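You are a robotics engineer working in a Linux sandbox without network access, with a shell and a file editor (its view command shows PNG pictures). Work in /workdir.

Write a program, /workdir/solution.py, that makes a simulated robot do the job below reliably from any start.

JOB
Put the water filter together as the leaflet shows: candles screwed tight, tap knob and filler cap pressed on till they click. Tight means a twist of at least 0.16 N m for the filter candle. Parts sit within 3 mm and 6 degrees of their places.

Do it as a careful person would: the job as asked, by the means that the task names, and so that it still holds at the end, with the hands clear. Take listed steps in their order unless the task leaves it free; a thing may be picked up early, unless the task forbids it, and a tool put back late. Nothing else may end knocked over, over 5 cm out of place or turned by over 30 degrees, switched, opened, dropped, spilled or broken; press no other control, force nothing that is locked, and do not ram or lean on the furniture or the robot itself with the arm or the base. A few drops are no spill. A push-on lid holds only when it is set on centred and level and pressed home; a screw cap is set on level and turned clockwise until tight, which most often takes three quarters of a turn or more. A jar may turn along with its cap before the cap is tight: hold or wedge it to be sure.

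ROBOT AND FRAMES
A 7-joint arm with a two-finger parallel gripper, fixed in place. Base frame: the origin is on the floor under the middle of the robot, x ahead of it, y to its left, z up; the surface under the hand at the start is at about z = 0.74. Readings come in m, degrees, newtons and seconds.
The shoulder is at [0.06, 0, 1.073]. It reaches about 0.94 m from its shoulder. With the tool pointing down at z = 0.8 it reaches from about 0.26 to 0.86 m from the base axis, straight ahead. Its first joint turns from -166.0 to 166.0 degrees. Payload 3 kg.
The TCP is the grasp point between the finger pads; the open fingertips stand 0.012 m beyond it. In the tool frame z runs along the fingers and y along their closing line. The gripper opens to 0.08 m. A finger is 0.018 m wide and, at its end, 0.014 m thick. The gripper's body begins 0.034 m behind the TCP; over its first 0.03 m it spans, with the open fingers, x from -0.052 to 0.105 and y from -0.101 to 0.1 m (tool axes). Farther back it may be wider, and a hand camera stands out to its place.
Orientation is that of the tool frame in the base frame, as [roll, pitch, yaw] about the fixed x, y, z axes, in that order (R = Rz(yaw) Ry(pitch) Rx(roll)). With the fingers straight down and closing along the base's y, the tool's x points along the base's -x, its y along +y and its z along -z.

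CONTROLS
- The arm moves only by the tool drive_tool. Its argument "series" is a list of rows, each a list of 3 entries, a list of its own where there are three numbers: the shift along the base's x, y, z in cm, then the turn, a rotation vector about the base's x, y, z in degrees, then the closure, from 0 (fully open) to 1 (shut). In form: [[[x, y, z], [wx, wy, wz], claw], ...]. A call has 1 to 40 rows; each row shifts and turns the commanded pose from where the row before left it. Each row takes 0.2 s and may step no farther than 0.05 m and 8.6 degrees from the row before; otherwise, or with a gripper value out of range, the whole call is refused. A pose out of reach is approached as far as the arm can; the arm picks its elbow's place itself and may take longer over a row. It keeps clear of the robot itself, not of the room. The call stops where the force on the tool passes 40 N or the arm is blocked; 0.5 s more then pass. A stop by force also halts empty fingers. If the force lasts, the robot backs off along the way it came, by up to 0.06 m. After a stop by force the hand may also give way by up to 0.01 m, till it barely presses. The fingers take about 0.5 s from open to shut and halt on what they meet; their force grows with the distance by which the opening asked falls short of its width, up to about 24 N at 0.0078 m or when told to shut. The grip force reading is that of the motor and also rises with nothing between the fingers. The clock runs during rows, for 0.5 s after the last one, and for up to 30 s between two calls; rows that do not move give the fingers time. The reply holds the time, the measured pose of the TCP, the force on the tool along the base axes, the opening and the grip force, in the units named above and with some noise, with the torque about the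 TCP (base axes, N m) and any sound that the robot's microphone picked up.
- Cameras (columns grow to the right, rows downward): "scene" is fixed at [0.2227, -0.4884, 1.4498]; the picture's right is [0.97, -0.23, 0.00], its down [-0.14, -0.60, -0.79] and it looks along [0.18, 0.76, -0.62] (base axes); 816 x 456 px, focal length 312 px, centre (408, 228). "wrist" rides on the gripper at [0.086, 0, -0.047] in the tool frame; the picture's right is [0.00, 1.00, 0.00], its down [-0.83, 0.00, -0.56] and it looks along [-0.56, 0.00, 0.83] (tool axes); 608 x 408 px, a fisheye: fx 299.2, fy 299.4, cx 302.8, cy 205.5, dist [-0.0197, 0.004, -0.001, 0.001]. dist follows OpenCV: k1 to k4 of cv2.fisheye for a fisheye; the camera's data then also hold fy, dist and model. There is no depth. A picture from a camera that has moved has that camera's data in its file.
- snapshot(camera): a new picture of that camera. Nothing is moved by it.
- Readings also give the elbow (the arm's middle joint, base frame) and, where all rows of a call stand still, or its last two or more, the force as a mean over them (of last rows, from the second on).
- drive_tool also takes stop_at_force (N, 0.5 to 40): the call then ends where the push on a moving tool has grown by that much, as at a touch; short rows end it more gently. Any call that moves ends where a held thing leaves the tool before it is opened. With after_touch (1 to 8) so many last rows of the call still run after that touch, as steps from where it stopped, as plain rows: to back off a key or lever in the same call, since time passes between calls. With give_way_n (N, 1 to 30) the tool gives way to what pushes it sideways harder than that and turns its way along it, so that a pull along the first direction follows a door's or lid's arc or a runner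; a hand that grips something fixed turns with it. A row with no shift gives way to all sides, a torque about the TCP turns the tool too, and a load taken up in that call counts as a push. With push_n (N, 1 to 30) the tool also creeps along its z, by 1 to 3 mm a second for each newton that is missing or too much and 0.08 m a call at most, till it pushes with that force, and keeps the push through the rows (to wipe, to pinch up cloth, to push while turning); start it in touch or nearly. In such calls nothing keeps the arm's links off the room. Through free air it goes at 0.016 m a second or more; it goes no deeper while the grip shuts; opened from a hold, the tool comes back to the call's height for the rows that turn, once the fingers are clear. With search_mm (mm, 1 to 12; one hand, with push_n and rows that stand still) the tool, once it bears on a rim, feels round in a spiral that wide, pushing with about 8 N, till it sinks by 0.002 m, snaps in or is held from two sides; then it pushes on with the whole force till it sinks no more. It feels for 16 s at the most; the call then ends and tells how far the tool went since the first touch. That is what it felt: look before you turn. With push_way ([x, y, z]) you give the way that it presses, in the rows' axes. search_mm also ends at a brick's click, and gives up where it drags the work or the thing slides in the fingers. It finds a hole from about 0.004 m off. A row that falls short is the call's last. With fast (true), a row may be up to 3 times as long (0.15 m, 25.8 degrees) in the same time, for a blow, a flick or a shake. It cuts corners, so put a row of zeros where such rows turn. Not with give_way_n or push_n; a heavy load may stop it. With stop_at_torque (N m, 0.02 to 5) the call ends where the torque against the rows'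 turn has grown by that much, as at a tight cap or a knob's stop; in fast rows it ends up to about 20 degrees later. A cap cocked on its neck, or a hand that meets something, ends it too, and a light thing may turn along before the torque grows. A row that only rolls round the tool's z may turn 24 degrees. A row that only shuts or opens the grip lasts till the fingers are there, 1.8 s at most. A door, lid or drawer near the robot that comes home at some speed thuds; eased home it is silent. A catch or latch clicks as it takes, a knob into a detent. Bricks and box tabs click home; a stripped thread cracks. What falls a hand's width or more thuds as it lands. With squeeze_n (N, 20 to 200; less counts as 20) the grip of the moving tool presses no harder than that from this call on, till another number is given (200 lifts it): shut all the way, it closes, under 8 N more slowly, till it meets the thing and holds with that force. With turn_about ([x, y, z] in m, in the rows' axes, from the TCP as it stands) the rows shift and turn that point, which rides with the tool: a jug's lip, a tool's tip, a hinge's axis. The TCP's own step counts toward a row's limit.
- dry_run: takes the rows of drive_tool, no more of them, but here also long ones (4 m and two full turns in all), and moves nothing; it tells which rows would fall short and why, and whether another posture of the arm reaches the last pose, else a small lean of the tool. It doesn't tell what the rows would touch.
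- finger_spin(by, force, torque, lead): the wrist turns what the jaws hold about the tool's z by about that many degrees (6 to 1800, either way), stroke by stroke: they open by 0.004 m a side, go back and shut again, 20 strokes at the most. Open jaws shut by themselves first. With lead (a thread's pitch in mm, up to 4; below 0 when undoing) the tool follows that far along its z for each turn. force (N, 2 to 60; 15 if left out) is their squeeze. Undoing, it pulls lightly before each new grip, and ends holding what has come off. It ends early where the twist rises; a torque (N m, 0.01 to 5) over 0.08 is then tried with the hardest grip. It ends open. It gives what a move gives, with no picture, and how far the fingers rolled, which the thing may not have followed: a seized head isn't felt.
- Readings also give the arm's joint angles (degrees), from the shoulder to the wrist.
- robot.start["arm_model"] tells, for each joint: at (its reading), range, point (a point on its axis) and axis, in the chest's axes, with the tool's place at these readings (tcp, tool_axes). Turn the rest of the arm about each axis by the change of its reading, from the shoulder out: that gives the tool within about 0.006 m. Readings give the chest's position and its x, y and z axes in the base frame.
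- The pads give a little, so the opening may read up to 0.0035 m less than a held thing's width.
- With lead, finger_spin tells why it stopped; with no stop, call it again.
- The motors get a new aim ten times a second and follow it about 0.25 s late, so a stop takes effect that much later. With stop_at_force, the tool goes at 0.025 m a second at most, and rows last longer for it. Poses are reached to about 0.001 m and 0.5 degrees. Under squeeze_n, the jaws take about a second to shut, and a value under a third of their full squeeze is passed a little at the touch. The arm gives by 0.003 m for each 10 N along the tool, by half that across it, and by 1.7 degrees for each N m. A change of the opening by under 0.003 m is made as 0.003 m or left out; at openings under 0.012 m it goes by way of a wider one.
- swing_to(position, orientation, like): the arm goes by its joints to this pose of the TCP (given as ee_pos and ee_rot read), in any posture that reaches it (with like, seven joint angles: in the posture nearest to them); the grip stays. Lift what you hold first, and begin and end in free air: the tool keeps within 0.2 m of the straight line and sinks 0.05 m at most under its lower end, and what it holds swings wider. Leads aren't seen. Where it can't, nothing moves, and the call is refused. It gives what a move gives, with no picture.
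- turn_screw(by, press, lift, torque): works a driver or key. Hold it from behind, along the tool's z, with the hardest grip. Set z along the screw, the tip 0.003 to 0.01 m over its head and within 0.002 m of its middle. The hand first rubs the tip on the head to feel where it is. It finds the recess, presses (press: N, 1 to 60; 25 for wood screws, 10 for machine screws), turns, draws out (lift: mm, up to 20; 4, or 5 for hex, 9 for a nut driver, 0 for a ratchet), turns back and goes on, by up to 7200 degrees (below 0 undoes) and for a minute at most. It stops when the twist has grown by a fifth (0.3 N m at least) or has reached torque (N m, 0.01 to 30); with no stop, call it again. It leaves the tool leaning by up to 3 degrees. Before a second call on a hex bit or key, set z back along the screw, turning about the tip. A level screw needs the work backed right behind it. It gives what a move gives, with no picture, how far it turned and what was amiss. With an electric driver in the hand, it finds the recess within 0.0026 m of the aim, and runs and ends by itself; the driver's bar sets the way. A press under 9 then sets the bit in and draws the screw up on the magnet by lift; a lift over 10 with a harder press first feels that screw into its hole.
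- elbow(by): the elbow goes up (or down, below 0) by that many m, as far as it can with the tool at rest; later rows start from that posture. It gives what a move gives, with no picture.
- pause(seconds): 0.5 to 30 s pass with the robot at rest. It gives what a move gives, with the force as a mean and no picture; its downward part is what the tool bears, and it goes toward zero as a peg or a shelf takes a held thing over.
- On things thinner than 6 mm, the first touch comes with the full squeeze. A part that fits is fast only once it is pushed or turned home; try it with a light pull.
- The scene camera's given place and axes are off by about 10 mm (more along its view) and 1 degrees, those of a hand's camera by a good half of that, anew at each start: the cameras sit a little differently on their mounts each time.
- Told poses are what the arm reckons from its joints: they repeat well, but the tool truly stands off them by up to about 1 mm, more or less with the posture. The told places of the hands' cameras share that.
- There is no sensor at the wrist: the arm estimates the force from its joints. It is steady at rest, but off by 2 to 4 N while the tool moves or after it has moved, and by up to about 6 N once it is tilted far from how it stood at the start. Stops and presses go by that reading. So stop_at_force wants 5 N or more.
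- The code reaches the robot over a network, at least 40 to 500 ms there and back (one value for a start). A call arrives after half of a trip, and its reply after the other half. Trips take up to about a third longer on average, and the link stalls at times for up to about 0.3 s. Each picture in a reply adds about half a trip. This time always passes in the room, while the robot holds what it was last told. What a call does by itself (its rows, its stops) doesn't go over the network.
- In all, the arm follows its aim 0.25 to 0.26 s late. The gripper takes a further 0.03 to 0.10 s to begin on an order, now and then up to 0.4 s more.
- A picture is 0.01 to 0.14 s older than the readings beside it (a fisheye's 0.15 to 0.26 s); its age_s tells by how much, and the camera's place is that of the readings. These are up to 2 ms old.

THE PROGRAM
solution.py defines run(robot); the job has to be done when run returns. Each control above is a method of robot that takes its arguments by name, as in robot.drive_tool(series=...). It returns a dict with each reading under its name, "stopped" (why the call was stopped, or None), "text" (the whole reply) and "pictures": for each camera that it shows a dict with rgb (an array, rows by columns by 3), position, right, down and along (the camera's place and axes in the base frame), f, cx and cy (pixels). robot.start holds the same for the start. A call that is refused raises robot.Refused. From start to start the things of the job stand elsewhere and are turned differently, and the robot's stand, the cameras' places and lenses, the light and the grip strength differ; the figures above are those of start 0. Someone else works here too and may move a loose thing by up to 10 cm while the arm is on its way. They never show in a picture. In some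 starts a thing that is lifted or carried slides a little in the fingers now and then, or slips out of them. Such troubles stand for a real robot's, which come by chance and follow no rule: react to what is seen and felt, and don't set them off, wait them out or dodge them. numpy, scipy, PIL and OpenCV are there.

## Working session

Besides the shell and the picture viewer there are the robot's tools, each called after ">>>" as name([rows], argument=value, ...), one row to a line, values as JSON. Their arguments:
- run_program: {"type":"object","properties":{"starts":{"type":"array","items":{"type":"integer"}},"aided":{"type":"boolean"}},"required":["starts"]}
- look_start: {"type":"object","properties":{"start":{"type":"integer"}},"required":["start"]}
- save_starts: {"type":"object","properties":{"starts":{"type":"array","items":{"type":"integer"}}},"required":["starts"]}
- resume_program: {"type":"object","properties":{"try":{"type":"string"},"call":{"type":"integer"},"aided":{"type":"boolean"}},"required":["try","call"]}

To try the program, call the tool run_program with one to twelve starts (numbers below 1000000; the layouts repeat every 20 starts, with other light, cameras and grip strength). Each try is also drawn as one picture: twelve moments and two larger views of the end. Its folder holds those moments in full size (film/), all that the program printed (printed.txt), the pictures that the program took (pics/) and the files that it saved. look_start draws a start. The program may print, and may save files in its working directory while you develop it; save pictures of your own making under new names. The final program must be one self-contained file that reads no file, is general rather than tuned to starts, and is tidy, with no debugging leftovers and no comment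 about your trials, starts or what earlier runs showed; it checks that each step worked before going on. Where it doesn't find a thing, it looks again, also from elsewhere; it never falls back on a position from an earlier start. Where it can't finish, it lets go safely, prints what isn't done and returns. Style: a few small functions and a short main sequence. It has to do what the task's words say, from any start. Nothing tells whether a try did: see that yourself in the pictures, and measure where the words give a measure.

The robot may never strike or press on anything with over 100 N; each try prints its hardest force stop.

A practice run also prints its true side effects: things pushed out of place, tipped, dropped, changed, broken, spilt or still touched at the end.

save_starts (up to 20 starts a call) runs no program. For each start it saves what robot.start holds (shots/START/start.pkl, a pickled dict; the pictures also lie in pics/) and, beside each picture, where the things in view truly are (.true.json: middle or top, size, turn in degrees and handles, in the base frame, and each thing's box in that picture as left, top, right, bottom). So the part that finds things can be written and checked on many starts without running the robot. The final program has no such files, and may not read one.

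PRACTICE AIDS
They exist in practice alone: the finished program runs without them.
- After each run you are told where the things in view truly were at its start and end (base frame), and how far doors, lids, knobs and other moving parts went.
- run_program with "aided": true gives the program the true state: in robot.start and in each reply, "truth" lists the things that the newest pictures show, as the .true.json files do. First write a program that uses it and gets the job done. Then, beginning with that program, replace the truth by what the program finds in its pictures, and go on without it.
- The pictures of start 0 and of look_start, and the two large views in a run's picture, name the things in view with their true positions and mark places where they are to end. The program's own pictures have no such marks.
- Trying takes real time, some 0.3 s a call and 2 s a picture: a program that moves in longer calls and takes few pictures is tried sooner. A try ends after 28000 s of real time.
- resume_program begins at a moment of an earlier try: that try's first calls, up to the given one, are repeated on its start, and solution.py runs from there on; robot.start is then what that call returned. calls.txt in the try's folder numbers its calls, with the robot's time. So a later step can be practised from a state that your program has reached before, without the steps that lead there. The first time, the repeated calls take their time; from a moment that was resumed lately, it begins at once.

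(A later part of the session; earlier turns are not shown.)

```bash
cd /workdir; cat src/b_sight.py
```

```text
# ---------------------------------------------------------------- pictures

def camera_frame(picture):
    frame = pose(picture["position"])
    frame[:3, :3] = Rotation.from_matrix(np.array([picture[k] for k in ("right", "down", "along")]).T).as_matrix()
    return frame


def lookup(image, pixels):
    flat = np.ascontiguousarray(pixels, np.float32).reshape(len(pixels), -1, 2)
    return cv2.remap(image, flat, None, cv2.INTER_LINEAR).reshape(pixels.shape[:-1] + image.shape[2:])


def edge_field(image):
    """Per pixel, a vector at twice the angle of the colour gradient; its length nears 1 on a clear edge."""
    gx, gy = cv2.Sobel(image, -1, 1, 0, scale=1 / 8), cv2.Sobel(image, -1, 0, 1, scale=1 / 8)
    field = np.dstack([(gx * gx - gy * gy).sum(2), 2 * (gx * gy).sum(2)])
    return field / ((gx * gx + gy * gy).sum(2) + (0.035 * (image.mean(2) + 25)) ** 2)[..., None]


def doubled(normals):
    return np.stack([normals[..., 0] ** 2 - normals[..., 1] ** 2, 2 * normals[..., 0] * normals[..., 1]], -1)


def colour_maps(image):
    red, green, blue = np.moveaxis(np.log(image + 8), 2, 0)
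    light = image.mean(2) / np.percentile(image.mean(2), 99)
    plain = ramp(red - blue, 0.26, 0.14) * ramp(blue - red, 0.5, 0.35) * ramp(green - red, 0.35, 0.23)
    return {"blue": ramp(blue - red, 0.25, 0.45) * ramp(blue - green, 0.09, 0.21), "red": ramp(red - green, 0.55, 0.75),
            "green": ramp(green - red, 0.15, 0.35) * ramp(green - blue, 0.06, 0.2),
            "white": plain * ramp(light, 0.35, 0.6), "grey": plain * ramp(light, 0.65, 0.5)}


class Camera:
    """Where the wrist camera sits on the tool, as told and as calibrated, and the gains that undo its colour cast."""

    def __init__(self, tool, picture):
        self.told = inv(tool) @ camera_frame(picture)
        self.mount = self.told.copy()
        light = picture["rgb"].mean(2)
        white = np.median(picture["rgb"][light >= np.percentile(light, 97)], 0)
        self.gains = white.mean() / white


class View:
    """A wrist picture, with the tool's pose when it was taken."""

    def __init__(self, camera, picture, reading):
        self.camera, self.lens, self.opening = camera, picture, reading["opening"]
        self.tool = camera_frame(picture) @ inv(camera.told)
        self.tool[:3, 3] = reading["ee_pos"]
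        self.image = cv2.GaussianBlur(np.float32(picture["rgb"] * camera.gains), (0, 0), 0.7)
        self.field, self.colours = edge_field(self.image), colour_maps(self.image)

    @property
    def frame(self):
        return self.tool @ self.camera.mount

    def project(self, points):
        x, y, z = np.moveaxis(carry(inv(self.frame), points), -1, 0)
        radius = np.hypot(x, y) + 1e-12
        angle = np.minimum(np.arctan2(radius, z), 1.5)
        scale = angle * np.polyval([*self.lens["dist"][::-1], 1], angle * angle) / radius
        return np.stack([self.lens["f"] * scale * x + self.lens["cx"], self.lens["fy"] * scale * y + self.lens["cy"]], -1)

    def shows(self, points):
        """Which points lie within the lens's circle and the picture, and not behind the hand."""
        pixels = self.project(points)
        seen = (pixels > 5).all(1) & (pixels < np.array(self.image.shape[1::-1]) - 6).all(1)
        seen &= norm(pixels - [self.lens["cx"], self.lens["cy"]], axis=1) < 0.985 * self.lens["f"]
        local = carry(inv(self.tool), points)
        for box in hand_boxes(self.opening)[:5] + np.array([[-MM], [MM]]):
            _, enter, leave = crossing(box, local, self.camera.mount[:3, 3])
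            seen &= leave <= enter
        return seen

    def stray(self, colour, things):
        """The map of a colour, less what these things account for."""
        image = self.colours[colour].copy()
        for thing in things:
            if colour in (thing.kind.colour, "grey"):
                cv2.fillConvexPoly(image, cv2.convexHull(np.int32(self.project(thing.cloud()))), 0)
        return image

    def edges_of(self, thing, others):
        """The thing's edge samples that this picture should show."""
        eye = carry(inv(thing.frame), self.frame[:3, 3])
        points, _, left, right = np.moveaxis(thing.kind.edges, 1, 0)
        front = [((eye - points) * side).sum(1) > 0 for side in (left, right)]
        edges = thing.kind.edges[(front[0] != front[1]) | front[0] & ((left * right).sum(1) < 0.9)]
        points = carry(thing.frame, edges[:, 0] + 0.6 * MM * unit(edges[:, 2] + edges[:, 3]))
        seen = self.shows(points)
        for cover in [thing, *(other for other in others if other is not thing)]:
            back = inv(cover.frame)
            for shell in cover.kind.shells:
                if seen.any() and not shell.clear:
                    seen[seen] = ~shell.hides(carry(back, points[seen]), carry(back, self.frame[:3, 3]))
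        return edges[seen]

    def trace(self, frame, edges):
        """Points, their pixels, the edges' normals there, and how a point's shift moves it along that normal."""
        points, tangents = carry(frame, edges[:, 0]), edges[:, 1] @ frame[:3, :3].T
        pixels = self.project(points)
        normals = unit(self.project(points + 1e-4 * tangents) - pixels)[:, ::-1] * [-1, 1]
        across = unit(np.cross(points - self.frame[:3, 3], tangents))
        scale = ((self.project(points + 1e-4 * across) - pixels) * normals).sum(1) / 1e-4
        return points, pixels, normals, across * scale[:, None]

    def nearest_edges(self, pixels, normals, reach):
        """How far along each normal the picture's edge lies, and how clear that edge is."""
        steps = np.arange(-reach - 1, reach + 1.1, 0.5)
        lines = pixels[:, None] + normals[:, None] * steps[:, None]
        colours = sum(lookup(self.image, lines + side * normals[:, None, ::-1] * [-1, 1]) for side in (-1, 0, 1)) / 3
        slope = norm(colours[:, 2:] - colours[:, :-2], axis=2)
        before, middle, after = slope[:, :-2], slope[:, 1:-1], slope[:, 2:]
        merit = np.sqrt(middle) * (middle >= before) * (middle > after) * np.exp(-(steps[2:-2] / reach) ** 2)
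        best = np.arange(len(pixels)), merit.argmax(1)
        bend = np.minimum(before[best] - 2 * middle[best] + after[best], -1e-6)
        offsets = steps[2:-2][best[1]] + np.clip(0.25 * (before[best] - after[best]) / bend, -0.25, 0.25)
        return offsets, ramp(middle[best] / (colours[:, 2:-2][best].mean(1) + 20), 0.03, 0.11) * (merit[best] > 0)


# ---------------------------------------------------------------- fitting shapes to pictures

ON_BENCH = np.array([20, 20, 0.01, 0.01, 0.01, 20])
STEADY = np.array([0.3, 0.3, 0.01, 0.01, 0.01, 0.2])
FREE = np.array([3, 3, 3, 4, 4, 4])
MOUNT_DOUBT = np.array([5, 5, 5, 0.6, 0.6, 0.6])
STEP = np.array([MM] * 3 + [np.pi / 180] * 3)


def stiffness(thing, doubt, about):
    """How strongly a fit holds the thing where it is, if it may move by `doubt` (mm and degrees) in the frame `about`."""
    motion = block_diag(about[:3, :3].T, about[:3, :3].T)
    motion[:3, 3:] = about[:3, :3].T @ np.cross(np.eye(3), about[:3, 3] - thing.place).T * STEP[3] / MM
    own_axis = np.r_[0, 0, 0, thing.frame[:3, 2]] * (0 if thing.kind.period else 1e3)
    return motion.T / doubt ** 2 @ motion + np.outer(own_axis, own_axis)


def fit(things, views, others, doubt, reaches=(4, 3, 2, 1.5), about=None, calibrate=False):
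    """Moves the things until their edges match. With `calibrate`, the camera's mount and the bench's height are fitted too."""
    size = 6 * len(things)
    prior = block_diag(*(stiffness(thing, doubt, pose(thing.place) if about is None else about) for thing in things),
                       np.diag(np.r_[MOUNT_DOUBT, 10] ** -2 * (1 if calibrate else 1e8)))
    moved = np.zeros(size + 7)
    seen = [[view.edges_of(thing, others) for view in views] for thing in things]
    for reach in reaches:
        blocks = [edge_equations(thing, view, edges, reach, 6 * k, size)
                  for k, thing in enumerate(things) for view, edges in zip(views, seen[k]) if len(edges)]
        if not blocks:
            return
        rows, offsets, clarity = (np.concatenate(part) for part in zip(*blocks))
        step = np.zeros(size + 7)
        for _ in range(6):
            weights = 0.3 * clarity / (1 + ((offsets - rows @ step) / (0.3 * reach)) ** 2)
            step = np.linalg.solve(rows.T @ (rows * weights[:, None]) + prior, rows.T @ (weights * offsets) - prior @ moved)
        moved += step
        for k, thing in enumerate(things):
            thing.frame = nudged(thing.frame, (step[6 * k:6 * k + 3] + step[-1] * Z) * MM, step[6 * k + 3:6 * k + 6])
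        if calibrate:
            views[0].camera.mount = views[0].camera.mount @ pose(step[size:size + 3] * MM, step[size + 3:size + 6])


def edge_equations(thing, view, edges, reach, column, size):
    points, pixels, normals, rate = view.trace(thing.frame, edges)
    rows = np.zeros((len(edges), size + 7))
    rows[:, column:column + 6] = np.c_[rate, np.cross(points - thing.place, rate)] * STEP
    axes = view.frame[:3, :3]
    rows[:, size:size + 6] = -np.c_[rate @ axes, np.cross(points - view.frame[:3, 3], rate) @ axes] * STEP
    rows[:, -1] = rate[:, 2] * MM
    return (rows, *view.nearest_edges(pixels, normals, reach))


def best_of(thing, views, others, frames):
    """Puts the thing at that one of the frames where its edges meet the most edges in the pictures."""
    frames, merit = np.array(frames), np.zeros(len(frames))
    for view in views:
        edges = view.edges_of(thing, others)
        if len(edges):
            thinned = edges[::len(edges) // 200 + 1]
            normals = view.trace(thing.frame, thinned)[2]
            pixels = view.project(carry(frames, thinned[:, 0]))
            merit += len(edges) * (lookup(view.field, pixels) * doubled(normals)).sum(2).mean(1)
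    thing.frame = frames[merit.argmax()]


def around(frame, moves=(), turns=(), pivot=None):
    """All frames got by shifts (axis, span in mm, step) and turns (axis, span in degrees, step) about the pivot."""
    def sums(spans):
        ranges = [np.outer(np.arange(-(span // step), span // step + 1) * step, axis) for axis, span, step in spans]
        return np.array([sum(choice, np.zeros(3)) for choice in itertools.product(*ranges)])
    centre = pose(frame[:3, 3] if pivot is None else pivot)
    turned = np.array([centre @ pose(turn=turn) @ inv(centre) @ frame for turn in sums(turns)])
    frames = np.tile(turned, (len(sums(moves)), 1, 1))
    frames[:, :3, 3] += np.repeat(sums(moves), len(turned), 0) * MM
    return frames


def face_points(kind, share):
    z, inner, outer = kind.face
    points, out = kind.shells[0].outline(inner + share * (outer - inner))
    return np.c_[points, np.full(len(points), z)], out


def hits(view, frame, edges):
    """0 to 1 for each edge sample: whether the picture has an edge there, running the same way."""
    _, pixels, normals, _ = view.trace(frame, edges)
    offsets, clarity = view.nearest_edges(pixels, normals, 2)
    along = ramp((lookup(view.field, pixels) * doubled(normals)).sum(1), 0.1, 0.4)
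    return along * (clarity > 0) * ramp(np.abs(offsets), 1.5, 0.8)


def gain(view, edges, old, new):
    """How much better the edges match at the new frame than at the old, judged where the two differ."""
    _, pixels, normals, _ = view.trace(old, edges)
    apart = np.abs(((view.trace(new, edges)[1] - pixels) * normals).sum(1)) > 1.5
    return (hits(view, new, edges) - hits(view, old, edges))[apart].sum() / (apart.sum() + 10)


def match(thing, views, others):
    """0 to 1: how well the thing's edges and colour show in the pictures, where it's believed to be."""
    found, tints = [], []
    points = thing.cloud()[::5] if thing.fallen else carry(thing.frame, face_points(thing.kind, 0.5)[0])
    for view in views:
        edges = view.edges_of(thing, others)
        if len(edges):
            found.extend(hits(view, thing.frame, edges))
        if len(edges) > 20 and view.shows(points).any():
            tints.extend(lookup(view.colours[thing.kind.colour], view.project(points[view.shows(points)])))
    return np.mean(found) * ramp(np.mean(tints or [1]), 0, 0.35) if len(found) > 20 else 0.0


def drift(thing, view, frame):
    """By how many pixels the thing's edges stand off from where they'd be at that frame."""
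    points = thing.kind.edges[:, 0]
    return norm(view.project(carry(thing.frame, points)) - view.project(carry(frame, points)), axis=1).mean()


def uncovered(thing, view, others):
    """The share of the thing's edges that the other things don't hide."""
    return len(view.edges_of(thing, others)) / (len(view.edges_of(thing, [])) + 1)


def in_view(thing, views, others, near=0.35):
    """Whether one of the pictures should show most of the thing, and from near by."""
    points = carry(thing.frame, face_points(thing.kind, 0.5)[0])
    return any(view.shows(points).mean() > 0.7 and norm(thing.place - view.frame[:3, 3]) < near
               and uncovered(thing, view, others) > 0.7 for view in views)


def settle(thing, views, others, span=6):
    """Fits a thing that stands level within `span` mm of where it's believed to be; returns the match."""
    turns = [(Z, 6, 1.5)] if thing.kind.period else []
    best_of(thing, views, others, around(thing.frame, [(X, span, 1.5), (Y, span, 1.5)], turns))
    fit([thing], views, others, ON_BENCH)
    return match(thing, views, others)


# ---------------------------------------------------------------- finding parts on the bench

def plan_view(views, area, cell, z, colour, known=()):
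    """Colour and edge maps of the level z, fused from the pictures, over an area (frame, width, depth)."""
    frame, width, depth = area
    x, y = np.meshgrid(np.arange(-width / 2, width / 2, cell), np.arange(-depth / 2, depth / 2, cell))
    points = carry(frame, np.dstack([x, y, np.full_like(x, z)]))
    total, count = 0, 0
    for view in views:
        pixels, coarse = view.project(points), points[::4, ::4]
        seen = view.shows(coarse.reshape(-1, 3)).reshape(coarse.shape[:2]).astype(np.uint8)
        seen = cv2.resize(cv2.erode(seen, np.ones((3, 3))), x.shape[::-1])
        weight = (seen / norm(points - view.frame[:3, 3], axis=2) ** 2)[..., None]
        layers = np.dstack([lookup(view.stray(colour, known), pixels), edge_field(lookup(view.image, pixels))])
        total, count = total + weight * layers, count + weight
    return points, np.float32(total / (count + 1))


def peaks(merit, count, apart):
    """Row and column of the highest peaks, that many cells apart."""
    for _ in range(count):
        row, column = np.unravel_index(merit.argmax(), merit.shape)
        if merit[row, column] > 0.02:
            yield row, column
        cv2.circle(merit, (int(column), int(row)), int(apart), 0, -1)


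def candidates(kind, views, area, cell):
    """The frames where the kind's face shows best."""
    points, layers = plan_view(views, area, cell, kind.face[0], kind.colour)
    (rim, out), face = face_points(kind, 1), np.vstack([face_points(kind, share)[0] for share in (0.3, 0.5, 0.7)])
    half = int(norm(rim[:, :2], axis=1).max() / cell) + 2

    def response(layer, turn, spots, weights):
        kernel = np.zeros((2 * half + 1,) * 2, np.float32)
        cells = np.round(carry(turn, spots) / cell).astype(int) + half
        np.add.at(kernel, (cells[:, 1], cells[:, 0]), weights / len(spots))
        return cv2.filter2D(layers[..., layer], -1, cv2.GaussianBlur(kernel, (3, 3), 0.7), borderType=cv2.BORDER_CONSTANT)

    turns, merit = [spin(Z, yaw) for yaw in (range(-90, 90, 3) if kind.period else [0])], []
    for turn in turns:
        angles = doubled(out @ turn[:2, :2].T)
        edge = response(1, turn, rim, angles[:, 0]) + response(2, turn, rim, angles[:, 1])
        merit.append(np.maximum(edge, 0) * np.minimum(response(0, turn, face, 1), 0.6))
    turn_at = np.argmax(merit, 0)
    for peak in peaks(np.max(merit, 0), 20, 0.012 / cell):
        frame = area[0] @ turns[turn_at[peak]]
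        frame[:3, 3] = points[peak] - kind.face[0] * Z
        yield frame


def overlaps(a, b):
    def enters(thing, other):
        shell = other.kind.shells[0]
        return beyond(carry(inv(other.frame), thing.cloud())[:, :2], shell.core).min() < shell.profile[:, 0].max() - 6 * MM
    return norm((a.place - b.place)[:2]) < 0.01 or enters(a, b) or enters(b, a)


def find(kind, views, area, others, cell=2 * MM):
    """The best match for one more thing of this kind on the bench, and how good that is."""
    best, best_match = None, 0
    things = (Thing(kind, frame) for frame in candidates(kind, views, area, cell))
    free = (thing for thing in things if not any(overlaps(thing, other) for other in others))
    for thing in itertools.islice(free, 4):
        found = settle(thing, views, others)
        if found > best_match and any(uncovered(thing, view, others) > 0.55 for view in views):
            best, best_match = thing, found
    return best, best_match


def fallen_candidates(kind, views, area, others):
    """The frames where a part that has fallen over, or onto another, would best cover the stray patches of its colour."""
    points, layers = plan_view(views, area, 4 * MM, 0.02, kind.colour, others)
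    patches = cv2.GaussianBlur(layers[..., 0], (0, 0), 2) - cv2.GaussianBlur(layers[..., 0], (0, 0), 7)
    maps = [cv2.GaussianBlur(view.stray(kind.colour, others), (0, 0), 2) for view in views]
    lies = [(spin(Y, tip), -0.02) for tip in LIES[kind]] + [(spin(X, 90), -0.02) if kind.period else (np.eye(4), 0.011)]
    for peak, (lie, level) in itertools.product(peaks(patches, 3, 10), lies):
        guesses = []
        for yaw in range(0, 360, 15) if round(tilt(lie)) % 180 or kind.period else [0]:
            frames = around(rested(kind, spin(Z, yaw) @ lie, points[peak] + level * Z), [(X, 36, 3), (Y, 36, 3)])
            spots = carry(frames, kind.cloud[::len(kind.cloud) // 50])
            merit = sum(lookup(image, view.project(spots)).mean(1) for view, image in zip(views, maps))
            guesses.append((merit.max(), frames[merit.argmax()]))
        for _, frame in sorted(guesses, key=lambda guess: -guess[0])[:8]:
            yield frame, [(X, 4, 1), (Y, 4, 1)]


def leaning_candidates(kind, views, area):
    """The frames where an oblong part might lean on something, either way up, round the places where its face shows best."""
    for level in itertools.islice(candidates(kind, views, area, 2 * MM), 3):
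        for flip in (0, 180) if kind is DISH else [0]:
            for frame in around(level @ spin(X, flip), turns=[(X, 24, 12), (Y, 24, 12)]):
                yield rested(kind, frame, carry(level, [*kind.box.mean(0)[:2], 0.006])), [(X, 10, 2), (Y, 10, 2), (Z, 6, 3)]


def find_fallen(kind, views, area, others):
    """The best match for a part that has fallen over or leans on something, and how good that is."""
    results = []
    for frame, moves in itertools.chain(fallen_candidates(kind, views, area, others) if kind in LIES else [],
                                        leaning_candidates(kind, views, area) if kind.period else []):
        thing = Thing(kind, frame)
        best_of(thing, views, others, around(frame, moves, [(Z, 8, 4)], thing.middle))
        fit([thing], views, others, FREE, about=pose(thing.middle))
        if in_view(thing, views, others, near=0.4):
            results.append((thing, match(thing, views, others)))
    return max(results, key=lambda result: result[1] - tilt(result[0].frame) / 1500, default=(None, 0))


def find_again(kind, views, area, others):
    """The best match for a part that has been lost and may lie any way, and how good that is."""
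    thing, found = find(kind, views, area, others)
    if found < 0.75:
        fallen, better = find_fallen(kind, views, area, others)
        thing, found = (fallen, better) if better > max(found + 0.08, 0.55) else (thing, found)
    if thing and kind is GRID:  # its outline is the same either way up
        thing.frame = max(thing.frame, thing.frame @ shift(z=19) @ spin(X, 180),
                          key=lambda frame: match(Thing(BARS, frame), views, others))
    return thing, found
```

```bash
cd /workdir; cat src/a_shapes.py src/c_arm.py
```

```text
"""Assembles the water filter in the leaflet's order, guided by the wrist camera and by touch."""
import contextlib
import itertools
import re

import cv2
import numpy as np
from numpy.linalg import inv, norm
from scipy.linalg import block_diag
from scipy.spatial.distance import cdist
from scipy.spatial.transform import Rotation

MM = 0.001
X, Y, Z = np.eye(3)


class Trouble(Exception):
    """A step that can't be finished."""


# ---------------------------------------------------------------- frames

def pose(place=(0, 0, 0), turn=(0, 0, 0)):
    """A 4x4 frame from a place and a rotation vector in degrees."""
    frame = np.eye(4)
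    frame[:3, :3] = Rotation.from_rotvec(np.array(turn, float), degrees=True).as_matrix()
    frame[:3, 3] = place
    return frame


def shift(x=0, y=0, z=0):
    """A shift given in mm."""
    return pose(np.array([x, y, z]) * MM)


def spin(axis, degrees):
    return pose(turn=axis * degrees)


def nudged(frame, move=(0, 0, 0), turn=(0, 0, 0)):
    """The frame shifted, and turned about its own origin, along the base's axes."""
    result = pose(turn=turn) @ frame
    result[:3, 3] = frame[:3, 3] + move
    return result


def carry(frame, points):
    """Points of a frame, or of each of many frames, in the base's axes."""
    return points @ frame[..., :3, :3].swapaxes(-1, -2) + (frame[:3, 3] if frame.ndim == 2 else frame[:, None, :3, 3])


def unit(vectors):
    return vectors / (norm(vectors, axis=-1, keepdims=True) + 1e-12)


def turn_between(a, b):
    return Rotation.from_matrix(b[:3, :3] @ a[:3, :3].T).as_rotvec(degrees=True)


def bearing(vector):
    return np.degrees(np.arctan2(vector[1], vector[0]))


def tilt(frame):
    return np.degrees(np.arccos(np.clip(frame[2, 2], -1, 1)))


def ramp(value, low, high):
    return np.clip((value - low) / (high - low), 0, 1)


# ---------------------------------------------------------------- shapes of the parts

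def beyond(points, core):
    """Signed distance of points from a box of half sizes `core`."""
    d = np.abs(points) - core
    return norm(np.maximum(d, 0), axis=-1) + np.minimum(d.max(-1), 0)


class Shell:
    """A profile of (r, z) corners in mm, swept round a rectangle of half sizes `core`."""
    CELL = 0.25 * MM

    def __init__(self, profile, core=(0, 0), frame=np.eye(4), clear=False):
        self.profile, self.core = np.array(profile) * MM, np.array(core) * MM
        self.frame, self.clear = frame, clear
        self.origin = self.profile.min(0) - MM
        cells = np.int32((self.profile - self.origin) / self.CELL)
        self.section = cv2.fillPoly(np.zeros(cells.max(0)[::-1] + 5, np.uint8), [cells], 1)
        wide = self.core + self.profile[:, 0].max()
        self.box = np.array([[*-wide, self.profile[:, 1].min()], [*wide, self.profile[:, 1].max()]])
        self.edges = self.sample_edges()

    def outline(self, r):
        """Points round the outline at offset r, and their outward directions."""
        points, outs = [], []
        arc = max(round(r * np.pi / 2 / (3 * MM)), 0 if self.core.any() else 5)
        for k, sign in enumerate(([1, 1], [-1, 1], [-1, -1], [1, -1])):
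            corner = (self.core + min(r, 0)) * sign
            angles = (k + (np.arange(arc) + 0.5) / max(arc, 1)) * np.pi / 2
            count = round(2 * abs(corner[k % 2]) / (3 * MM))
            along = np.outer((np.arange(count) + 0.5) / max(count, 1), -2 * corner * np.eye(2)[k % 2])
            out = np.r_[np.c_[np.cos(angles), np.sin(angles)], np.tile(sign * np.eye(2)[1 - k % 2], (count, 1))]
            points.append(corner + np.r_[np.zeros((arc, 2)), along] + max(r, 0) * out)
            outs.append(out)
        return np.vstack(points), np.vstack(outs)

    def sample_edges(self):
        """For each sample of a crease or possible contour: point, tangent and both face normals."""
        def lifted(out, rz):
            return np.c_[out * rz[0], np.full(len(out), rz[1])]
        ends = np.roll(self.profile, -1, 0)
        steps = unit(ends - self.profile)
        normals = np.c_[steps[:, 1], -steps[:, 0]]
        rows = []
        for k, (start, end) in enumerate(zip(self.profile, ends)):
            if start[0] > 0.2 * MM - self.core.min():
                points, out = self.outline(start[0])
                rows.append([lifted(points, (1, start[1])), lifted(out[:, ::-1] * [-1, 1], (1, 0)),
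                             lifted(out, normals[k - 1]), lifted(out, normals[k])])
            count = round(abs(end[1] - start[1]) / (3 * MM))
            if normals[k, 0] > 0.5 and min(start[0], end[0]) >= 0:
                angles = np.radians(np.arange(5, 360, 10))
                out, left, right = (np.c_[np.cos(angles + d), np.sin(angles + d)] for d in np.radians([0, -5, 5]))
                for share in (np.arange(count) + 0.5) / max(count, 1):
                    rows.append([lifted(out, start + share * (end - start)) + lifted(self.core * np.sign(out), (1, 0)),
                                 lifted(out, steps[k]), lifted(left, normals[k]), lifted(right, normals[k])])
        edges = np.concatenate([np.stack(row, 1) for row in rows]) @ self.frame[:3, :3].T
        edges[:, 0] += self.frame[:3, 3]
        return edges

    def skin(self):
        """Points all over the surface."""
        rounds = [np.linspace(start, end, int(norm(end - start) / (8 * MM)) + 1, endpoint=False)
                  for start, end in zip(self.profile, np.roll(self.profile, -1, 0))]
        outlines = [(self.outline(r)[0], z) for r, z in np.vstack(rounds)]
        return carry(self.frame, np.vstack([np.c_[points, np.full(len(points), z)] for points, z in outlines]))

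    def hides(self, points, eye):
        """Which of the points (in the part's frame) this shell hides from the eye."""
        points, eye = carry(inv(self.frame), points), carry(inv(self.frame), eye)
        rays, enter, leave = crossing(self.box, points, eye)
        hidden = leave > enter
        if hidden.any():
            enter, leave = enter[hidden, None], leave[hidden, None]
            depth = enter + (leave - enter) * np.linspace(0, 1, int((leave - enter).max() / (1.5 * MM)) + 3)
            path = points[hidden, None] + rays[hidden, None] * depth[..., None]
            cells = (np.stack([beyond(path[..., :2], self.core), path[..., 2]], -1) - self.origin) / self.CELL
            cells = np.clip(cells.astype(int), 0, np.array(self.section.shape[::-1]) - 1)
            hidden[hidden] = self.section[cells[..., 1], cells[..., 0]].any(1)
        return hidden


def crossing(box, points, eye):
    """The rays from the points to the eye, and where along them they enter and leave the box."""
    rays = unit(eye - points) + 1e-9
    depths = (box[:, None] - points) / rays
    return rays, np.maximum(depths.min(0).max(1), 0.5 * MM), np.minimum(depths.max(0).min(1), norm(eye - points, axis=1))


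class Kind:
    """A sort of part: its shells, and the face (z, inner r, outer r, colour) by which it's first noticed."""

    def __init__(self, name, face, shells, period=0):
        self.name, self.shells, self.period = name, shells, period
        self.face, self.colour = np.array(face[:3]) * MM, face[3]
        self.edges = np.concatenate([shell.edges for shell in shells])
        self.cloud = np.vstack([shell.skin() for shell in shells])
        self.box = np.array([self.cloud.min(0), self.cloud.max(0)])


def ring(inner, outer, low, high):
    return [(inner, low), (outer, low), (outer, high), (inner, high)]


TANK = (90, 40)
STUDS = (-60, 0, 60)
STAND = Kind("stand", (91, -6, 3, "white"), [
    Shell([(-55, 4), (2.8, 4), (2.8, 90.7), (-6.1, 90.7), (-6.1, 83.5), (-55, 83.5)], (105, 55)),
    Shell([(-36, 4), (2.9, 4), (2.9, 12.8), (-6.3, 12.8), (-6.3, 7), (-36, 7)], (47, 35.3), shift(y=-97.2))], 360)
DISH = Kind("drip dish", (14, -10, 6.4, "blue"), [
    Shell([(-21.4, 0), (4, 0), (6.4, 3), (6.4, 14), (4, 14), (4, 4), (2, 2), (-21.4, 2)], (33.4, 21.4))], 180)
GRID = Kind("drip grid", (19, -10, 4.6, "grey"), [
    Shell([(-19.5, 0), (4.6, 0), (4.6, 19), (1.6, 19), (1.6, 18.9), (-19.5, 18.9)], (31.5, 19.5))], 180)
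BARS = Kind("drip grid's bars", (19, -10, 4.6, "grey"), [
    Shell(ring(1.6, 4.6, 0, 19), (31.5, 19.5)),
    *(Shell(ring(-1.8, 0, 16, 19), (1.8, 21), shift(8.7 * bar)) for bar in range(-3, 4))], 180)
LOWER = Kind("lower tank", (100, 5, 8, "white"), [
    Shell(ring(4.8, 8.2, 92, 100), TANK),
    Shell([(-40, 0), (7.2, 0), (8, 92), (5, 92), (4.2, 3), (-40, 3)], TANK, clear=True),
    Shell(ring(24.9, 27, 3, 13)),
    Shell([(0, 5), (6.3, 5), (11, 16), (11, 38), (3.9, 38), (3.9, 46), (3.2, 47.5), (0, 47.5)], frame=shift(y=-97)),
    Shell([(0, 0), (12.8, 0), (12.8, 4.3), (8, 4.3), (8, 40), (0, 40)], frame=shift(0, -48, 25) @ spin(X, 90))], 360)
UPPER = Kind("upper tank", (76, 5, 8, "blue"), [
    Shell(ring(5.1, 8.1, 16.2, 76), TANK),
    Shell([(-40, 0), (4.2, 0), (4.2, 12), (10.7, 12), (10.7, 16.2), (1.4, 16.2), (1.4, 3), (-40, 3)], TANK),
    *(Shell([(0, 3), (6, 3), (6, 21.5), (4.8, 23.5), (0, 23.5)], frame=shift(x)) for x in STUDS)], 180)
COVER = Kind("cover", (32, -12, 0, "white"), [
    Shell([(-43.8, 11), (0, 11), (0, 32), (-43.8, 32)], (93.8, 43.8)),
    Shell([(0, 0), (4, 0), (4, 8), (10.3, 8), (10.3, 11), (0, 11)], TANK),
    Shell(ring(24.4, 28, 32, 44.2))], 180)
CARTRIDGE = Kind("mineral cartridge", (52, 10, 22, "white"), [
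    Shell([(0, 0), (20.5, 0), (22, 2), (22, 52), (18, 56), (7, 56), (8, 74), (6, 77), (0, 77)])])
CANDLE = Kind("filter candle", (74, 0, 12, "blue"), [
    Shell([(0, 12), (6.5, 12), (6.5, 0), (19.6, 0), (19.6, 14), (19, 14), (19, 54), (16, 58), (12.3, 58), (12.3, 74), (0, 74)])])
WASHER = Kind("sealing washer", (8, 6.6, 15.6, "red"), [Shell(ring(6.6, 15.6, 0, 8))])
KNOB = Kind("tap knob", (18, 0, 12, "blue"), [Shell([(0, 9), (4, 9), (4, 0), (12.6, 0), (12.6, 16.3), (11, 18), (0, 18)])])
SIEVE = Kind("filler sieve", (31, 24, 28, "green"), [
    Shell([(0, 0), (20.4, 0), (23.7, 20.2), (28, 20.2), (28, 31.1), (24, 31.1), (24, 23.2), (20.4, 23.2), (18.2, 3.5), (0, 3.5)])])
CAP = Kind("filler cap", (10, 15, 28, "blue"), [
    Shell([(0, 0), (22, 0), (23.7, 8), (28, 8), (28, 10.2), (9, 13.2), (11, 27.1), (9, 29.2), (0, 29.2)])])
PARTS = [UPPER, LOWER, COVER, DISH, SIEVE, CAP, GRID, CARTRIDGE, *[CANDLE] * 3, *[WASHER] * 3, KNOB]
LIES = {CARTRIDGE: [90], CANDLE: [90], WASHER: [30, 50, 70, 90], KNOB: [90, 100, 180],
        SIEVE: [70, 85, 100, 180], CAP: [45, 60, 135, 180], DISH: [90, 180], GRID: [90, 180]}  # tilts at which a part may lie


def rested(kind, frame, place):
    """The frame shifted so that the part rests at the place's height, with its middle over it."""
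    return nudged(frame, place - np.r_[carry(frame, kind.box.mean(0))[:2], carry(frame, kind.cloud)[:, 2].min()])


def hand_boxes(opening):
    """The hand as boxes (lowest and highest corner) in the tool frame: four for the fingers, then the body."""
    w = opening / MM / 2
    boxes = [[(-10.5, w, -10), (10.5, w + 15.5, 12)], [(-10.5, -w - 15.5, -10), (10.5, -w, 12)],
             [(-10.5, w + 3, -40), (10.5, w + 26.5, -10)], [(-10.5, -w - 26.5, -40), (10.5, -w - 3, -10)],
             [(-21, -101, -50), (21, 101, -34)], [(-31, -104, -130), (31, 104, -48)],
             [(-52, -19, -90), (-31, 19, -47)], [(74, -15, -90), (108, 15, -48)],
             [(31, -8, -110), (80, 8, -68)], [(-50, -50, -280), (50, 50, -105)]]
    return np.array(boxes) * MM


class Thing:
    """One part and where it's believed to be."""

    def __init__(self, kind, frame):
        self.kind, self.frame, self.aside = kind, frame, False

    @property
    def place(self):
        return self.frame[:3, 3]

    @property
    def middle(self):
        return carry(self.frame, self.kind.box.mean(0))

    @property
    def fallen(self):
        return self.kind in LIES and tilt(self.frame) > 20

    def cloud(self):
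        return carry(self.frame, self.kind.cloud)


# ---------------------------------------------------------------- the arm

SHOULDER = np.array([0.06, 0, 1.073])
STRETCH = 0.711
STROKE = 0.08


def facing(place, heading, lean=0):
    """A tool pose, fingers down, whose camera looks towards `heading`; `lean` tips the fingers that way."""
    return pose(place) @ spin(Z, heading) @ spin(Y, 180 - lean)


def wrist_turn(tool):
    """The tool's heading from straight outward, counted the way the last joint gets there."""
    return (bearing(-tool[:3, 0]) - bearing(tool[:3, 3] - SHOULDER) + 135) % 360 - 135


def wrist_frame(tool):
    """The wrist's frame with the elbow up: x runs to the tool's axis, y along the housing that stands out sideways."""
    frame, flange = tool @ spin(X, 180), tool[:3, 3] - 0.207 * tool[:3, 2]
    return pose(flange - tool[:3, 3]) @ frame @ spin(Z, bearing((flange - SHOULDER) @ frame[:3, :3])) @ shift(-88)


def stretch(tool):
    return norm(wrist_frame(tool)[:3, 3] - SHOULDER)


def reachable(tool):
    return stretch(tool) <= STRETCH and -90 < wrist_turn(tool) < 180


def within_reach(tool, limit=STRETCH):
    while stretch(tool) > limit:
        tool = nudged(tool, 2 * MM * unit((SHOULDER - tool[:3, 3]) * [1, 1, 0]))
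    return tool


def leg(start, goal, speed):
    """Poses from start to goal, eased at both ends, a row apart."""
    move = goal[:3, 3] - start[:3, 3]
    swing = (bearing(goal[:3, 3] - SHOULDER) - bearing(start[:3, 3] - SHOULDER) + 180) % 360 - 180
    swing += wrist_turn(goal) - wrist_turn(start)
    tip = turn_between(start, spin(Z, -swing) @ goal)
    count = int(np.ceil(max(norm(move) / (0.2 * speed), (abs(swing) + norm(tip)) / 7.5, 0.01)))
    pace = np.minimum(np.minimum(np.arange(count + 2) + 1, np.arange(count + 2)[::-1] + 1), 2.0) if count > 1 else np.ones(1)
    shares = np.cumsum(pace) / pace.sum()
    return [nudged(nudged(start, move * s, tip * s), turn=Z * swing * s) for s in shares]


class Arm:
    """Keeps the commanded pose and the latest readings, and turns poses into rows."""

    def __init__(self, robot):
        self.robot, self.reading, self.closure, self.clicked = robot, robot.start, 0.0, False
        self.aim = self.tool

    @property
    def tool(self):
        frame = pose(self.reading["ee_pos"])
        frame[:3, :3] = Rotation.from_euler("xyz", self.reading["ee_rot"], degrees=True).as_matrix()
        return frame

    @property
    def opening(self):
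        return self.reading["opening"]

    @property
    def holds(self):
        """Whether something keeps the fingers wider than they were told to be."""
        return self.opening > STROKE * (1 - self.closure) + 0.5 * MM

    def follow(self, poses, **options):
        """Drives through the poses; tells why it was stopped, or None."""
        for first in range(0, len(poses), 40):
            chain = [self.aim, *poses[first:first + 40]]
            series = [[((b - a)[:3, 3] * 100).tolist(), turn_between(a, b).tolist(), self.closure]
                      for a, b in zip(chain, chain[1:])]
            self.reading = self.robot.drive_tool(series=series, **options)
            self.aim = chain[-1]
            self.clicked |= bool(re.search("snap|click", str(self.reading.get("heard"))))
            if "out of reach" in self.reading["text"]:
                self.aim = self.tool
                return "out of reach"
            if self.reading["stopped"]:
                way = unit((chain[-1] - chain[0])[:3, 3])
                aim = nudged(chain[-1], way * (way @ (self.tool - chain[-1])[:3, 3]))
                self.aim = aim if norm((aim - self.tool)[:3]) < 0.02 and norm((aim - self.tool)[:3, 3]) < 3 * MM else self.tool
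                break
        return self.reading["stopped"]

    def move(self, *goals, speed=0.2, **options):
        poses = [within_reach(step, STRETCH + 5 * MM) for a, b in zip([self.aim, *goals], goals) for step in leg(a, b, speed)]
        return self.follow(poses + poses[-1:] * 2, **options)

    def rise(self, height, speed=0.1):
        return self.move(within_reach(nudged(self.aim, Z * height)), speed=speed)

    def creep(self, goal, force=6, share=1.0, lift=0.0):
        """Goes slowly, by the way of `lift` above it, a share of the way from the measured pose to the goal; stops at a touch."""
        aim = nudged(self.aim, share * (goal - self.tool)[:3, 3], share * turn_between(self.tool, goal))
        return self.move(nudged(aim, Z * lift), aim, speed=0.025, stop_at_force=force)

    def align(self, goal, tolerance):
        """Comes down to the goal, and again from just above while the joints' friction leaves it off; tells if it got near."""
        stopped = self.creep(goal)
        for _ in range(6):
            if stopped or norm((goal - self.tool)[:3, 3] * [1, 1, 0.6]) < tolerance:
                break
            stopped = self.creep(goal, share=0.7, lift=0.008)
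        return norm((goal - self.tool)[:3, 3]) < 2.5 * MM

    def jaws(self, opening):
        self.closure = 1 - min(opening / STROKE, 1)
        for _ in range(3):
            if not self.follow([self.aim] * 3):
                break

    def take(self, reading):
        self.reading = reading
        self.aim = self.tool

    def cross(self, *goals):
        """Moves through free air; an elbow that has drifted sideways on the way is then swung back up, a little higher."""
        stopped = self.move(*goals)
        joints, above = self.reading["joint angles"], within_reach(nudged(goals[-1], Z * 0.06))
        if abs(joints[2]) > 27 and not stopped:
            like = [bearing(above[:3, 3] - SHOULDER), 20, 0, joints[3], 0, joints[5], -wrist_turn(above)]
            angles = Rotation.from_matrix(above[:3, :3]).as_euler("xyz", degrees=True)
            with contextlib.suppress(self.robot.Refused):
                self.take(self.robot.swing_to(position=above[:3, 3].tolist(), orientation=angles.tolist(), like=like))
                self.move(goals[-1])
```

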